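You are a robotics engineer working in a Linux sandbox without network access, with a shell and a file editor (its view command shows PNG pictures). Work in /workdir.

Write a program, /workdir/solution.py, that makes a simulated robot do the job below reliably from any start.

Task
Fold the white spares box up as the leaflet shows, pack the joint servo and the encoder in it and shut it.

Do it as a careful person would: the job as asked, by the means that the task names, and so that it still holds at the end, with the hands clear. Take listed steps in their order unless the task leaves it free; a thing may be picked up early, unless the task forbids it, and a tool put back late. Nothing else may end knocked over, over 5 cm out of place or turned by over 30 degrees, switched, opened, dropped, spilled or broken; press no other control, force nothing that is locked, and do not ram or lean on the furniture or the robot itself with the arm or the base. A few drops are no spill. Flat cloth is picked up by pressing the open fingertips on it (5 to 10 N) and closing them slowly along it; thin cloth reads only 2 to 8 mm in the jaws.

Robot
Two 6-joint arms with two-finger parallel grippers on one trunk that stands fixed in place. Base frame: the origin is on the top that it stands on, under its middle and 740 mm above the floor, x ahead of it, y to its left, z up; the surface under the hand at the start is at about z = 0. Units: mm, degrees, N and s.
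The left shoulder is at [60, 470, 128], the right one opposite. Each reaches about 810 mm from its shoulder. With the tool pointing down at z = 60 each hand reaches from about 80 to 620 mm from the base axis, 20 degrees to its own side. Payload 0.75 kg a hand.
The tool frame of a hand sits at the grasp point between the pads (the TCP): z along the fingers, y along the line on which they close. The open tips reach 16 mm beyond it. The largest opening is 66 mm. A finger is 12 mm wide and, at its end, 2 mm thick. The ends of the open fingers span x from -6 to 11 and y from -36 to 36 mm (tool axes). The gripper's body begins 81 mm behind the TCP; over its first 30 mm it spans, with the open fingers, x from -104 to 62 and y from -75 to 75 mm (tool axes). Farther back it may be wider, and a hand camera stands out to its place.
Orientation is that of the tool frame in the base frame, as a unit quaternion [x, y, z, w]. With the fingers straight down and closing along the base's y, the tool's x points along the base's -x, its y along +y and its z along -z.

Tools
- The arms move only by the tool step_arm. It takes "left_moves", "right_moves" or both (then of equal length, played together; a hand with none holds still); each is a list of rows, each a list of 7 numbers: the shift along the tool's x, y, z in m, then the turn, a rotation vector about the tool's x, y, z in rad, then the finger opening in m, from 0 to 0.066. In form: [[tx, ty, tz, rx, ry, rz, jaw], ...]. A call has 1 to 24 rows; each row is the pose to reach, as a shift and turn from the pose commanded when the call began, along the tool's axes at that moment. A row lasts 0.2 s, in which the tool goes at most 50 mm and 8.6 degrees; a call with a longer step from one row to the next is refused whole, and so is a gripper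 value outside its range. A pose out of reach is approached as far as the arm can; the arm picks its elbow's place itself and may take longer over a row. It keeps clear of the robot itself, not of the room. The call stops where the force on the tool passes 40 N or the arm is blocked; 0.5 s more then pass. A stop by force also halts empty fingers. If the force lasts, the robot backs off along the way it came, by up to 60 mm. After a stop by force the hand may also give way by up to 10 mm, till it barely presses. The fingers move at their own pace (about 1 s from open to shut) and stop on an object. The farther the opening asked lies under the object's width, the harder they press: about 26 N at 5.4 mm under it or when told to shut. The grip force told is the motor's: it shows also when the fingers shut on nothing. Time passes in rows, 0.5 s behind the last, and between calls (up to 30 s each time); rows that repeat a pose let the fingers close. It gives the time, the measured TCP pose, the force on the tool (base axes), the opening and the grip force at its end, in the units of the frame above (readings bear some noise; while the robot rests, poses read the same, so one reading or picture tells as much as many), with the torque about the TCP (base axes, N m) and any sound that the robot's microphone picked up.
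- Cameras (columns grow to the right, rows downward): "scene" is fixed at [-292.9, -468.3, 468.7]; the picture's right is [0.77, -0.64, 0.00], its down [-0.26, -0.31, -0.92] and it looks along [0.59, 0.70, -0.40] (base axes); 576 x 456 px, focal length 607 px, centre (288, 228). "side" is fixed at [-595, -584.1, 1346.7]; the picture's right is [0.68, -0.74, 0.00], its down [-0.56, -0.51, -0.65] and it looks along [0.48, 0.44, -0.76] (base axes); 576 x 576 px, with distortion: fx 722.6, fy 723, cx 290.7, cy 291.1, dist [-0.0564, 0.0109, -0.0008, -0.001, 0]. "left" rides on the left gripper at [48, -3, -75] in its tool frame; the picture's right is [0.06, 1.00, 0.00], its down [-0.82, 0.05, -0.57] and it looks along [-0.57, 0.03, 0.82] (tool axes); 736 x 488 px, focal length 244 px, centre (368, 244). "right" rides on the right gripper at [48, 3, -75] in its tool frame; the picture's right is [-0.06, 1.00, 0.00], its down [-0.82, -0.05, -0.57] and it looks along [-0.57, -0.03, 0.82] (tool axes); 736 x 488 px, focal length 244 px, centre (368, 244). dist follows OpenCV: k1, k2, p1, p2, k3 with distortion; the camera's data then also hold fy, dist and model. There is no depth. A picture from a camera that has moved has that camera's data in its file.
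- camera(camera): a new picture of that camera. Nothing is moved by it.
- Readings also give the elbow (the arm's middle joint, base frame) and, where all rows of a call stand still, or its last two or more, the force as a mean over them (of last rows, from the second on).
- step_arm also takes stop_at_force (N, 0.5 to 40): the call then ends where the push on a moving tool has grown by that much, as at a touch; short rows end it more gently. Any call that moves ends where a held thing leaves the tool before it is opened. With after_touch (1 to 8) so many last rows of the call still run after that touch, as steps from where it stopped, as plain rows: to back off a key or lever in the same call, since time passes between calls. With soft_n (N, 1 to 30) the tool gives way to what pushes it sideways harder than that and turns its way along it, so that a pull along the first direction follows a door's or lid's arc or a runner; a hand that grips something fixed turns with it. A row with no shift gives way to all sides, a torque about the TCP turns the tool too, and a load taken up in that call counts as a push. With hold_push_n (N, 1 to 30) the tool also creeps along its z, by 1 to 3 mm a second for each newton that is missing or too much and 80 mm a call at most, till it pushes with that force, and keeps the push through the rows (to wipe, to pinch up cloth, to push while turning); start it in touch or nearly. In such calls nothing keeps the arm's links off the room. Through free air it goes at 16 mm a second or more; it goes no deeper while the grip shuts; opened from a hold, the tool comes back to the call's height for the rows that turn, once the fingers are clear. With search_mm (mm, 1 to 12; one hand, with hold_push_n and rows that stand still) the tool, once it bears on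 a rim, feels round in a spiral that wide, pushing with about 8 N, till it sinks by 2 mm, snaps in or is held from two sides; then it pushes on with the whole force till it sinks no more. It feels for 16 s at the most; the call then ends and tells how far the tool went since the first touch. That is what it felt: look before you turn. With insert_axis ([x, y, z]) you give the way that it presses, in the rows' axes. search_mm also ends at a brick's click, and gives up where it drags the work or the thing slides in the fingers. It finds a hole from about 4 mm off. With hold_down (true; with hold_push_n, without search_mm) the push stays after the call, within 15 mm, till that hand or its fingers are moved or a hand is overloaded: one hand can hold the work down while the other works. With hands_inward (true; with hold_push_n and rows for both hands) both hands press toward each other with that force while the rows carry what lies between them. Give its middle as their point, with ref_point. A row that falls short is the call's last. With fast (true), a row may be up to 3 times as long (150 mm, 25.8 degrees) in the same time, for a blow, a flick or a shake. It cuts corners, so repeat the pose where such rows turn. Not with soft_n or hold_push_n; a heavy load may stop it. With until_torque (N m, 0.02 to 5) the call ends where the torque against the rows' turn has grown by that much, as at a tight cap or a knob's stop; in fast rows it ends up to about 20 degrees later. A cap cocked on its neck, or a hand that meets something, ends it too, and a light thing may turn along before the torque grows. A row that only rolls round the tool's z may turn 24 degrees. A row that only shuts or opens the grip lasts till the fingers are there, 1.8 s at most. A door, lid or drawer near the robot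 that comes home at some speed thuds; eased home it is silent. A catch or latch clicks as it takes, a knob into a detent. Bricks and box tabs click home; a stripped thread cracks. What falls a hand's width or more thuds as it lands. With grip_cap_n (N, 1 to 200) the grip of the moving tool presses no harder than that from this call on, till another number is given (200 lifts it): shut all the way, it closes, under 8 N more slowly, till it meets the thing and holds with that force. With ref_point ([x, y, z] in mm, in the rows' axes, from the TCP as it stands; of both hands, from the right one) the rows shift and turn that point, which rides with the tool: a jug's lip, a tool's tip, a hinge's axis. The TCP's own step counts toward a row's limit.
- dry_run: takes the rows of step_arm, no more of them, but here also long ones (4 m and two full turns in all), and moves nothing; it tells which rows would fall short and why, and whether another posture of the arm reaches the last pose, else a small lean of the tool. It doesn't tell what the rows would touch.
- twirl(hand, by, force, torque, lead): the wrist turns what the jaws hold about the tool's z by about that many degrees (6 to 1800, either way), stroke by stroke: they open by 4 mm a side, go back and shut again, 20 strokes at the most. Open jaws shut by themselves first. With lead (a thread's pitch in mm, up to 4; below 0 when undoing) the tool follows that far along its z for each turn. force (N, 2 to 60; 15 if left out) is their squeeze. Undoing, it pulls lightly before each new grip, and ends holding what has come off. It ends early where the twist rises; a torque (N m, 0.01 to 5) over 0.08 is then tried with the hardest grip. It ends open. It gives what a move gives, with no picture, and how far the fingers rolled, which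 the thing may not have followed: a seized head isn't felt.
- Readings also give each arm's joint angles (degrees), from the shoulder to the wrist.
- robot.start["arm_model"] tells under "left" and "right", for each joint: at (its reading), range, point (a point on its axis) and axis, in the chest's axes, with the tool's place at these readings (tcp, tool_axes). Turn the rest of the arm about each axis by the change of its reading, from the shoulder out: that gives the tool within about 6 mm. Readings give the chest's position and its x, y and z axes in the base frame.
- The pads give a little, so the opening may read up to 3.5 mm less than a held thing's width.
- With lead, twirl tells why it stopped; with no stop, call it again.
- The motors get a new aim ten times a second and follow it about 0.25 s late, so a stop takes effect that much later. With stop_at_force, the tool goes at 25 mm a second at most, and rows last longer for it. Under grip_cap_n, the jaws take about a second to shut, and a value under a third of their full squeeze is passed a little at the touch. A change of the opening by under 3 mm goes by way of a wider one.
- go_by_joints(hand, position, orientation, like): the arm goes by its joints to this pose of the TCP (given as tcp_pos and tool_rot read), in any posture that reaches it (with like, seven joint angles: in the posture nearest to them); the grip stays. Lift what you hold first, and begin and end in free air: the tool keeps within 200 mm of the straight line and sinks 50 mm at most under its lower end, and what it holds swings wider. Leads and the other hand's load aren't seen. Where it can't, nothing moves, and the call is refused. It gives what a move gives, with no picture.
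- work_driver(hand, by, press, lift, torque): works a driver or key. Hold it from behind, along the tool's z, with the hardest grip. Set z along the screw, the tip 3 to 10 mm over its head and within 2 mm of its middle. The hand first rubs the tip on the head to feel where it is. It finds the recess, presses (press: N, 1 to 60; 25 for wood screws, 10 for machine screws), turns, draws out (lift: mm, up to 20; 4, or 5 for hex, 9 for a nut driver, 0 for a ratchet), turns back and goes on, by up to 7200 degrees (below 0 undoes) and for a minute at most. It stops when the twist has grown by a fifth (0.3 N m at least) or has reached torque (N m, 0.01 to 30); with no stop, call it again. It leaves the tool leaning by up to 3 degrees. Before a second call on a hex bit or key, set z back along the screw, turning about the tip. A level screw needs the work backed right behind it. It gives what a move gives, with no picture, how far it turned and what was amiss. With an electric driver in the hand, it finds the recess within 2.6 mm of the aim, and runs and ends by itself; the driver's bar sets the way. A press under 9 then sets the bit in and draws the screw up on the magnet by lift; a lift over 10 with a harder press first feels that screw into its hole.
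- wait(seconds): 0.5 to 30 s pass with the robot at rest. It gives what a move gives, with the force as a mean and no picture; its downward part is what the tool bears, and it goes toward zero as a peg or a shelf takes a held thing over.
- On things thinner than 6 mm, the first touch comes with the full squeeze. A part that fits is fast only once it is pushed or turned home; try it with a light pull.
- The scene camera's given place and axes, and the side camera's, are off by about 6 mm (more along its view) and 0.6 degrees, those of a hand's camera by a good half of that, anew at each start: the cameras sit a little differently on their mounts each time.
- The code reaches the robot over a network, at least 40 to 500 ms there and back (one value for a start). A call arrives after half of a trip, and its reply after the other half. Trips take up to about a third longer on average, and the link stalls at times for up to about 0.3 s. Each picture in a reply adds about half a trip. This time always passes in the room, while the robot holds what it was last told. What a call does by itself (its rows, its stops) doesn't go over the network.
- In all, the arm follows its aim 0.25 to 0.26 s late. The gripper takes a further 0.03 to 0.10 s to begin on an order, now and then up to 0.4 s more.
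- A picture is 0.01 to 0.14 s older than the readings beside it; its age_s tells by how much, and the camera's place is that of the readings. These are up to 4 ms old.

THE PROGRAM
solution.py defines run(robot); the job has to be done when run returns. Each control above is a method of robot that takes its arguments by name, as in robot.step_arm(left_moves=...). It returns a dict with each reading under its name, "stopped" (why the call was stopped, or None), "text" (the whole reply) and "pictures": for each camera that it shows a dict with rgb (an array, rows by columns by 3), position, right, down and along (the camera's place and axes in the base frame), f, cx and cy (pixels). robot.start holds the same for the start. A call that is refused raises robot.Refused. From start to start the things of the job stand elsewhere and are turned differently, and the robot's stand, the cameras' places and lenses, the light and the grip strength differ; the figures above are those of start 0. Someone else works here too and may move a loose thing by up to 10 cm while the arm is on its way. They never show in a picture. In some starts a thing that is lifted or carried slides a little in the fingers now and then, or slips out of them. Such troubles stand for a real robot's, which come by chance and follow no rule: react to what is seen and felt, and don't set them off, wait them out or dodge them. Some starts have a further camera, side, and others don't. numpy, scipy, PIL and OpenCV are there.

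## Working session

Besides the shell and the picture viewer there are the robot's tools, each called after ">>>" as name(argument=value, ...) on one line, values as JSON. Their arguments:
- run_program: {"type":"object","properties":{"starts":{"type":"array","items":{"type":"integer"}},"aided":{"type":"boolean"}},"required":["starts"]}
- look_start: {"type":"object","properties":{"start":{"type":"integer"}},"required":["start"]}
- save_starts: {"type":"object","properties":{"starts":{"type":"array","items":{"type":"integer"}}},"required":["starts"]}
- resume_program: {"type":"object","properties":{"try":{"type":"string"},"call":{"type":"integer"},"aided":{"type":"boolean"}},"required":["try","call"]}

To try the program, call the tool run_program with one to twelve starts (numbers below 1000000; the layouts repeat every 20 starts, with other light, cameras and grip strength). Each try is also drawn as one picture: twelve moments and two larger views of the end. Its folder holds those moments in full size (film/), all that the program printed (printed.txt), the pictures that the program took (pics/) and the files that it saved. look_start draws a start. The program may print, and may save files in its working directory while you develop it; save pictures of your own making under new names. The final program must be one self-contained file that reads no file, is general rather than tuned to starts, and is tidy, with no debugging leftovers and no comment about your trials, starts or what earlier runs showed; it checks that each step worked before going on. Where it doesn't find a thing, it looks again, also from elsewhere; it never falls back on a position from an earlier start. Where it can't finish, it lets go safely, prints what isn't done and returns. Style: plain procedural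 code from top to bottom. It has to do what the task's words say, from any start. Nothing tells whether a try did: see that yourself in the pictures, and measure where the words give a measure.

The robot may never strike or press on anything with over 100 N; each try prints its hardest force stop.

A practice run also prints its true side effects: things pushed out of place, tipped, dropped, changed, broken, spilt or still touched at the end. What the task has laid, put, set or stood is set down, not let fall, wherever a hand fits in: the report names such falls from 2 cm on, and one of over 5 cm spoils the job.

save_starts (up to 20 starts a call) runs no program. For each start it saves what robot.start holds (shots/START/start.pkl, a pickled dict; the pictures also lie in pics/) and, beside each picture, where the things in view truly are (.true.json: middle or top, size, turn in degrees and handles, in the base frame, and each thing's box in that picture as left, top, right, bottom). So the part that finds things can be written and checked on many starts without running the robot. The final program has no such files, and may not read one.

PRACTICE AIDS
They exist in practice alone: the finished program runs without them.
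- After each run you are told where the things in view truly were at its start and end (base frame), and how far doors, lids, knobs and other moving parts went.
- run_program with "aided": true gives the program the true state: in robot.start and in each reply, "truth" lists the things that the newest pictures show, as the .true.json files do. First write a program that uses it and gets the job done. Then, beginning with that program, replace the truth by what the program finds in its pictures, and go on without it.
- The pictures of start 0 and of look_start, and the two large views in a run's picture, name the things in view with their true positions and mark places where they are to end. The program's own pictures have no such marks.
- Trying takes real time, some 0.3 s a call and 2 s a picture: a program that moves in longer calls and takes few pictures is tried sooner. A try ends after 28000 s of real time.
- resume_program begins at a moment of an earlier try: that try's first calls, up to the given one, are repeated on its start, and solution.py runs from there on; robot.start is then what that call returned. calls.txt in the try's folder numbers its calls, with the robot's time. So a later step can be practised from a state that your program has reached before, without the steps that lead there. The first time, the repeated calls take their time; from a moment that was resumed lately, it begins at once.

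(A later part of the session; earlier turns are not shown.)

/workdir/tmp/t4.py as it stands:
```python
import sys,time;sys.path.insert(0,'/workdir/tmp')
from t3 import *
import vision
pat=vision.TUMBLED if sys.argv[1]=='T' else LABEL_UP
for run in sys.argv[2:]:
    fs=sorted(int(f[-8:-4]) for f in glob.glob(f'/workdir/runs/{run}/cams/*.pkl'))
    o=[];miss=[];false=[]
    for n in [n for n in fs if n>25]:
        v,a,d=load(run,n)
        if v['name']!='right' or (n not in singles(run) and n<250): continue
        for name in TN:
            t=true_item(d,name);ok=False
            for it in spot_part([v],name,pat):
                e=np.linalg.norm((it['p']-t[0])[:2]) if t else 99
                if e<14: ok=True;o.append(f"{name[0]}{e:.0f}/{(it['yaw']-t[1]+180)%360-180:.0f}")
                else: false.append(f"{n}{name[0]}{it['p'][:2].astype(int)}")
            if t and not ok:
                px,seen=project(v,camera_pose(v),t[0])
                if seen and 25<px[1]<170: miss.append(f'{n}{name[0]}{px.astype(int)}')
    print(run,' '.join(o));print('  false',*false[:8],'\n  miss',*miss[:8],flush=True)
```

```bash
cd /workdir; export OMP_NUM_THREADS=1 OPENBLAS_NUM_THREADS=1; time (python tmp/t4.py T 059_start2  059_start9 > tmp/o1 & python tmp/t4.py T 059_start19 > tmp/o2; wait); cat tmp/o1 tmp/o2 | grep -v miss; cat tmp/fake.py; cat tmp/fake2.py; grep -n "servo\[\|coder\[" runs/059_start{2,4,19}/log.txt | cut -c1-200 | head -50
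```

```text
059_start2 e8/-7 e1/39 e2/87 e4/-12 e2/87 e3/-90 e1/15 e4/29 e9/36 e2/-39
  false 45e[105  -3] 93s[ 54 -35] 99e[  31 -199] 272s[ 565 -338] 272e[  19 -200] 282s[  82 -227] 282s[ 332 -279] 282s[ 576 -334] 
059_start9 e8/142 s14/-167 e10/-4
  false 32e[  90 -169] 86e[  41 -202] 
059_start19 e2/176 e3/52 e7/23 e2/-170 e3/55 e2/176 e2/52 e9/147 e4/177 e5/46 e4/-176 e5/15 e3/175 e2/42
  false 41e[ 111 -217] 55e[ 111 -217] 86e[ 115 -214] 256e[ 119 -211] 259e[ 109 -219] 269e[ 237 -103] 272e[ 239 -103] 
import sys,pickle;sys.path[:0]=['/workdir/tmp','/workdir/dev']
import task as M,motion,seeing
from task import *
import clear
from truths import load
np.set_printoptions(precision=0,suppress=True,linewidth=200)
motion.command=lambda hand,q,trend,push:forward(hand,q)[:2]
AFTER=[{'right side':92,'right back ear':-36,'right front ear':-36},{'left side':92,'left back ear':-36,'left front ear':-36},{'right back ear':81,'left back ear':81},{'right front ear':90,'left front ear':90},
{'front wall':90,'wall top':90,'inner wall':90},{'back wall':11},{'back wall':40,'lid':4},{'right lid wing':88,'left lid wing':88},{'lid flap':42,'back wall':37},{},{},{'back wall':90,'lid':90,'lid flap':90}]
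GP=clear.grip_parts;cache={}
def parts(jaw):
    j=int(jaw//8*8)
    if j not in cache: cache[j]={k:v[::2] for k,v in GP(j).items()}
    return cache[j]
clear.grip_parts=parts
class Fake:
    class Refused(Exception): pass
    def __init__(s,i):
        s.start=pickle.load(open(f'shots/{i}/start.pkl','rb'));s.known=load(i);s.A={};s.B={};s.t=0;s.check_gaps=True
        set_up_arms(s.start);s.q={h:arms[h]['q'].copy() for h in HANDS};s.w={h:66 for h in HANDS};s.held=2;s.worst={}
    def reply(s):
        r={'stopped':None}
        for h in HANDS:
            p,R=forward(h,s.q[h])[:2];q=np.zeros(7);q[USED]=s.q[h]
            r.update({h+'_tcp_pos':p,h+'_tool_rot':Rot.from_matrix(R).as_quat(),h+'_joint angles':q,h+'_grip_width':max(s.w[h],s.held),h+'_wrist_force':[0,0,0]})
        return r
    def go_by_joints(s,**k): return s.reply()
    def wait(s,seconds): s.t+=seconds;return s.reply()
    def step_arm(s,**k):
        base={h:arms[h].get('fake',forward(h,s.q[h])[:2]) for h in HANDS}
        n=len(k.get('left_moves',k.get('right_moves')));s.t+=.2*n+.7
        import inspect
        fr=[f for f in inspect.stack() if f.function not in('glide','move','step_arm','hold_down','stand_back')][0];where=f'{fr.function}:{fr.lineno}'
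        for i in range(n):
            fast=False
            for h in HANDS:
                if h+'_moves' in k:
                    r=np.array(k[h+'_moves'][i]);p0,R0=base[h];old=forward(h,s.q[h])[:2]
                    p,R=p0+R0@r[:3]*1000,R0@from_vector(r[3:6]);s.q[h]=inverse(h,p,R,s.q[h]);s.w[h]=r[6]*1000
                    d=np.linalg.norm(p-old[0]);a=np.degrees(np.linalg.norm(to_vector(R@old[1].T)))
                    if d>48 or a>8.3: print('STEP',where,d,a)
            if s.check_gaps and (i%2==0 or i==n-1):
                P={h:clear.hand_pts(h,(*tip_pose(h,s.q[h]),s.w[h]),s.q[h]) for h in HANDS}
                allp={h:np.vstack(list(P[h].values())) for h in HANDS}
                def rec(kind,g,lim):
                    v=float(g.split()[-1])
                    if v<lim and v<s.worst.get((where,kind),(1e9,))[0]: s.worst[where,kind]=(v,g)
                if clear.cKDTree(allp['left'][::5]).query(allp['right'][::5])[0].min()<40: rec('hands',clear.gap(P['left'],P['right']),22)
                for h in HANDS:
                    if h+'_moves' not in k: continue
                    rec(h+' pole',f"pole {POLE.query(allp[h][::3])[0].min():.0f}",20)
                    rec(h+' leaf',min((365-(v[v[:,2]<270]@[1,0,-.51]).max(initial=0),n_) for n_,v in P[h].items())[1]+f" {365-(allp[h][allp[h][:,2]<270]@[1,0,-.51]).max(initial=0):.0f}",10)
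                    body=np.vstack([v for n_,v in P[h].items() if n_!='finger'])[::2]
                    rec(h+' table',f"z {body[:,2].min():.0f}",28)
                    rec(h+' body/box',f"max {max(T.query(body)[0].min() for T in s.trees):.0f}",12)
                    if np.linalg.norm(np.array(k[h+'_moves'][i][:3])-np.array(k[h+'_moves'][i-1][:3] if i else 0))>.024:
                        d=[T.query(P[h]['finger'][::2])[0].min() for T in s.trees]
                        rec(h+' fast finger',f"{d[0]:.0f} {d[1]:.0f} min {min(d):.0f}",7)
        return s.reply()
    def model(s): s.trees=[clear.cKDTree(np.vstack(list(clear.panel_pts(a).values()))) for a in (s.A,s.B)]
    def flush(s):
        for k,v in s.worst.items(): print('    ',k,v[1])
        s.worst={}
    def true_angles(s): return dict(s.A)
    def say(s,*a):pass
    def mark(s):pass
    def sync(s): state['gauge']=(np.eye(3),np.zeros(3))
    def log_line(s,l):pass
    def check(s,w):pass
POLE=clear.cKDTree(clear.pole()['pole'])
seeing.photograph=lambda *a:None
def folding(yaw=0,shift=(0,0,0),only=range(99)):
    r=Fake(11)
    anchor(r)
    set_box(WORK_PLACE+shift,yaw);box['angles']={};r.sync();r.model();look(r);r.flush()
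    for k,(words,action,args,done) in enumerate(STEPS):
        r.B={**r.A,**AFTER[k]};r.model();r.held=40 if action is pack else 2
        if k in only:
            print(words,int(r.t))
            try: action(r,*args)
            except Trouble as t: print('TROUBLE',t)
        r.A=r.B;r.model();look(r);r.flush()
    print(r.t)
if __name__=='__main__': folding(only=[int(a) for a in sys.argv[1:]] or range(99))
from fake import *
import builtins
seeing.match_blank=lambda *a:False;seeing.calibrate=lambda g:0
real_carry=M.carry
def carry2(r,name,place,R,h):
    r.held=40;real_carry(r,name,place,R,h);r.held=2
    t=r.known[TRUE[name]];t['centre']=[*place[:2],10];t['yaw']=90
M.carry=carry2
for i in map(int,sys.argv[1:]):
    r=Fake(i);print('== start',i);r.check_gaps=True
    anchor(r)
    b=r.known['white spares box inside'];set_box([*b['top'][:2],0],b['yaw']);box['angles']={};state['groups']=[];r.sync();r.model()
    l=r.known.get('leaflet')
    try:
        calibrate_on_blank(r);bring_to_work_place(r,7)
        for n in ITEMS: print(n,items[n]['p'],[round(float(v)) for v in (Rot.from_matrix(grasp_for(items[n])[0]@DOWN.T).as_euler('zyx',degrees=True))])
    except Trouble as t: print('TROUBLE',t)
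    edge=l['centre'][0]-97 if l else 520
    r.worst={k:v for k,v in r.worst.items() if not('leaf' in k[1] and v[0]+edge-365>15)}
    if any('leaf' in k[1] for k in r.worst): print('   edge',edge)
    r.flush()
runs/059_start2/log.txt:3:[34] holds r[  89.6 -287.8    5. ] err[ 0.2 -1.   0. ] F[-3. -4.  0.] w39.5 | box[135 224   9   0] servo[98 -5 10 73  0] coder[264 -47  10  87   0]
runs/059_start2/log.txt:4:[35] holds r[  90.3 -286.3   34.7] err[ 0.9  0.5 -0.3] F[ 4.  4. -0.] w39.5 | coder[264 -45  40  87   0]
runs/059_start2/log.txt:5:[36] holds r[-100.3 -428.9   32.8] err[ 0.8  0.  -2.2] F[ 2.  1. -2.] w39.5 | coder[  97 -215   38   90    0]
runs/059_start2/log.txt:6:[37] set down r[-100.6 -429.7    5. ] err[ 0.5 -0.8 -0. ] F[-1. -1.  4.] w39.5 | coder[  97 -216   10   90    0]
runs/059_start2/log.txt:8:[48] holds r[ -65.1 -225.9   33.9] err[ 0.3 -0.5 -1.1] F[ 1.  2. -2.] w39.0 | servo[97 -7 40 72  0]
runs/059_start2/log.txt:9:[49] holds r[-177.6 -402.1   33.5] err[ 0.2 -0.4 -1.5] F[ 1. -0. -2.] w39.0 | servo[  12 -201   39   89    0]
runs/059_start2/log.txt:10:[50] set down r[-178.1 -403.     4.4] err[-0.4 -1.2 -0.6] F[-3. -3.  1.] w39.0 | servo[  12 -202   10   89    0]
runs/059_start2/log.txt:72:[274] holds r[-186.7 -244.8    6.2] err[ 1.  -0.4  1.2] F[ 0. -4. -1.] w0.2 | servo[ -46 -222   10   88    0] RBE=86
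runs/059_start2/log.txt:77:[285] holds r[-245.4 -262.9   34.5] err[ 0.9 -0.2 -0.5] F[-0.  3. -2.] w39.0 | servo[ -45 -223   39   88    0]
runs/059_start2/log.txt:78:[286] holds r[  32.8 -139.    35.3] err[1.8 1.  0.3] F[-0. -0. -1.] w39.0 | servo[230 -91  39  92   0]
runs/059_start2/log.txt:79:[287] holds r[33.  -0.2 69.2] err[ 2.  -0.2  0.2] F[ 5. 10.  2.] w39.0 | servo[226  48  73  91   0]
runs/059_start2/log.txt:80:[288] set down r[32.6 -0.4 12. ] err[ 1.6 -0.4  4. ] F[-1. -3.  3.] w39.0 | box[199  47   2   2] servo[225  48  16  91   0]
runs/059_start2/log.txt:81:[292] look | servo[225  48  17  91   3]
runs/059_start2/log.txt:84:[298] holds r[-105.9 -261.2   34.1] err[ 1.3  0.2 -0.9] F[-1.  2. -3.] w39.1 | coder[  97 -217   39   90    0]
runs/059_start2/log.txt:85:[299] holds r[ -30.1 -142.1   36.1] err[ 0.9 -2.1  1.1] F[-1. -5. -2.] w39.1 | coder[170 -95  40  92   0]
runs/059_start2/log.txt:86:[300] holds r[-30.4  -0.7  69.6] err[ 0.6 -0.7  0.6] F[-2. -8. -3.] w39.1 | coder[165  46  74  92   0]
runs/059_start2/log.txt:87:[301] set down r[-30.4  -0.3  11.8] err[ 0.6 -0.3  3.8] F[ -3. -11.   0.] w39.1 | coder[165  46  16  92   2]
runs/059_start2/log.txt:94:[321] down l[ 0.6 52.9 47.5] err[ 0.6  0.8 -0. ] F[-2.  5. -2.] w57.7 r[  0.7 -54.4  54. ] err[0.7 0.6 0. ] F[ 0. -0. -1.] w0.0 | coder[166  43  16  92   2] FL=86 BW=88 LID=
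runs/059_start4/log.txt:3:[34] holds r[  27.6 -242.1    4.5] err[ 0.3 -0.6 -0.5] F[ 0. -3. -0.] w39.8 | box[156 104 -10   0] servo[ 348 -130   10   48    0] coder[ 140 -140   10  113    0]
runs/059_start4/log.txt:4:[35] holds r[  27.5 -239.9   34.7] err[ 0.2  1.6 -0.3] F[ 2.  2. -1.] w39.8 | coder[ 140 -138   40  113    0]
runs/059_start4/log.txt:5:[36] holds r[  -6.3 -324.6   34.4] err[-0.7 -0.4 -0.6] F[0. 5. 0.] w39.8 | coder[  92 -214   40   89    0]
runs/059_start4/log.txt:6:[37] set down r[  -6.4 -325.8    4.4] err[-0.8 -1.6 -0.6] F[ 1. -3.  2.] w39.8 | coder[  92 -215   10   89    0]
runs/059_start4/log.txt:8:[49] holds r[ 234.9 -202.    36.2] err[-0.4  1.2  1.2] F[ 3.  3. -0.] w4.8 | servo[ 349 -130   10   52    0]
runs/059_start4/log.txt:10:[62] holds r[ 235.1 -202.7   34.9] err[-1.4 -0.1 -0.1] F[ 3.  3. -0.] w39.3 | servo[ 348 -131   41   52    0]
runs/059_start4/log.txt:11:[63] holds r[ -86.8 -323.2   34.3] err[ 0.2 -1.2 -0.7] F[-1.  0. -3.] w39.3 | servo[  23 -199   42  -91    1]
runs/059_start4/log.txt:12:[64] set down r[ -86.3 -324.6    2.8] err[ 0.7 -2.6 -2.2] F[ 1. -4. -1.] w39.3 | servo[  24 -200   10  -91    1]
runs/059_start4/log.txt:71:[275] holds r[-180.8 -243.4   34.8] err[-0.2  0.6 -0.2] F[ 1.  0. -2.] w39.1 | servo[  24 -199   41  -91    0]
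runs/059_start4/log.txt:72:[276] holds r[  30.8 -140.2   35.6] err[-0.2 -0.2  0.6] F[-0.  1. -0.] w39.1 | servo[235 -94  40 -89   0]
runs/059_start4/log.txt:73:[277] holds r[31.8 -1.1 71. ] err[ 0.8 -1.1  2. ] F[ -5. -12.  -4.] w39.1 | servo[236  45  76 -89   0] LBE=86
runs/059_start4/log.txt:74:[278] set down r[32.4 -0.3  8. ] err[ 1.4 -0.3  0. ] F[4. 8. 5.] w39.1 | servo[236  46  13 -89   0]
runs/059_start4/log.txt:78:[288] holds r[-102.3 -259.4   35.6] err[-0.6  0.8  0.6] F[-1. -1. -2.] w40.0 | coder[  91 -214   41   88    0]
runs/059_start4/log.txt:79:[289] holds r[ -31.8 -138.8   34.5] err[-0.8  1.2 -0.5] F[ 1.  4. -0.] w40.0 | coder[161 -93  40  90   0]
runs/059_start4/log.txt:80:[290] holds r[-30.4  -1.1  67.7] err[ 0.6 -1.1 -1.3] F[-1. -6. -2.] w40.0 | coder[162  45  73  90   0]
runs/059_start4/log.txt:81:[291] set down r[-29.9  -0.8   7.5] err[ 1.1 -0.8 -0.5] F[1. 1. 1.] w40.0 | coder[162  45  13  90   0]
runs/059_start4/log.txt:86:[305] flap in l[ 0.3 55.4 59.3] err[ 0.3 -0.1  2.8] F[-3.  4.  0.] w58.9 r[ -0.  -67.9  86.9] err[-0.   0.4  2.7] F[-1. -7.  0.] w0.0 | servo[237  43  13 -89   0] coder[162 
runs/059_start19/log.txt:3:[34] holds r[  98.8 -175.7    4.4] err[ 1.6 -0.3 -0.6] F[-1.  1.  0.] w39.1 | box[176  86 -39   0] servo[ 149 -112   10  -98    0] coder[ 417 -134   10  -10    0]
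runs/059_start19/log.txt:4:[35] holds r[  97.8 -174.2   34.6] err[ 0.7  1.1 -0.4] F[-3.  5. -2.] w39.1 | servo[ 150 -111   40  -97    0]
runs/059_start19/log.txt:5:[36] holds r[ 145.1 -276.3   33.1] err[ 0.6 -0.6 -1.9] F[-2.  3. -3.] w39.1 | servo[ 121 -218   39  -89    0]
runs/059_start19/log.txt:6:[37] set down r[ 146.1 -277.2    4.1] err[ 1.6 -1.5 -0.9] F[ 4. -3. -0.] w39.1 | servo[ 121 -220   10  -89    0]
runs/059_start19/log.txt:69:[262] holds r[-103.2 -249.7   34.8] err[ 0.4  0.8 -0.2] F[-1.  1. -1.] w39.2 | servo[ 122 -219   40  -89    0]
runs/059_start19/log.txt:71:[264] holds r[  32.5 -140.2   35.9] err[ 1.5 -0.2  0.9] F[ 1. -0. -3.] w0.1 | servo[ 250 -104   10  -66    0]
runs/059_start19/log.txt:76:[275] holds r[  32.2 -138.6   43.1] err[2.  3.6 8.1] F[3. 4. 0.] w39.4 | servo[ 250 -101   41  -66    0]
runs/059_start19/log.txt:77:[276] holds r[  33.6 -136.3   43.1] err[2.6 3.7 8.1] F[3. 5. 0.] w39.4 | servo[ 251 -101   41  -88    1]
runs/059_start19/log.txt:78:[277] holds r[31.   1.1 79.2] err[ 0.   1.1 10.2] F[-0. -0. -2.] w39.4 | servo[244  36  77 -88   1]
runs/059_start19/log.txt:79:[278] set down r[31.7  1.7 15.1] err[0.7 1.7 7.1] F[-3. -7. -3.] w39.4 | servo[245  37  13 -88   0]
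runs/059_start19/log.txt:83:[288] holds r[ 204.7 -174.9   42.3] err[1.7 2.7 7.3] F[ 6.  5. -1.] w38.4 | coder[ 418 -135   39  -10    0]
runs/059_start19/log.txt:84:[289] holds r[ -29.8 -139.4   42.1] err[1.2 0.6 7.1] F[ 1.  1. -2.] w38.4 | coder[ 182 -106   41  -88    2]
runs/059_start19/log.txt:85:[290] holds r[-29.7   1.6  79.8] err[ 1.3  1.6 10.8] F[0. 2. 0.] w38.4 | coder[179  35  78 -88   2]
runs/059_start19/log.txt:86:[291] set down r[-29.2   1.4  16.1] err[1.8 1.4 8.1] F[-1. -4. -2.] w38.4 | coder[179  34  15 -88   1]
runs/059_start19/log.txt:93:[311] down l[-0.6 51.3 48.2] err[-0.6 -0.8  0.7] F[-1.  0.  1.] w58.1 r[  1.5 -53.7  63.1] err[1.5 1.3 9.1] F[-3. -5. -3.] w0.0 | servo[245  34  13 -88   0] BW=87 FL=88 LID
real	0m22.579s
user	0m32.984s
sys	0m3.668s
```

```bash
cd /workdir; ls runs/059_start19; grep -il "fall\|drop" runs/059_start19/* 2>/dev/null; sed -n 255,270p runs/059_start19/calls.txt | cut -c1-220; cat runs/059_start19/printed.txt | cut -c1-300; sed -n 68,73p runs/059_start19/log.txt | cut -c1-250
```

```text
calls.txt
cams
film
film.png
log.txt
marks.pkl
pics
printed.txt
solution.py
255 670.8 s camera
256 671.2 s camera
257 673.4 s step_arm
258 676.0 s step_arm
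259 676.2 s camera
260 679.4 s step_arm
261 682.0 s step_arm
262 683.8 s step_arm
263 687.8 s step_arm
264 688.8 s step_arm
265 690.6 s step_arm
266 694.0 s step_arm
267 696.0 s step_arm
268 696.3 s camera
269 696.7 s camera
270 698.9 s step_arm
while trying to pack the servo: the servo isn't in the fingers
done
[261] holds r[-103.3 -251.     4.7] err[ 0.4 -0.5 -0.3] F[ 0. -1. -0.] w39.2 | 
[262] holds r[-103.2 -249.7   34.8] err[ 0.4  0.8 -0.2] F[-1.  1. -1.] w39.2 | servo[ 122 -219   40  -89    0]
   slip stopped in row 12 (right hand): the held
[264] holds r[  32.5 -140.2   35.9] err[ 1.5 -0.2  0.9] F[ 1. -0. -3.] w0.1 | servo[ 250 -104   10  -66    0]
[264] TROUBLE the servo isn't in the fingers l[ 59.1 250.8 209.8] err[-0.5 -1.   0.3] F[ 2. -2.  3.] w65.8 r[  32.5 -140.2   35.9] err[ 1.5 -0.2  0.9] F[ 1. -0. -3.] w0.1 | 
[269] look | 
```

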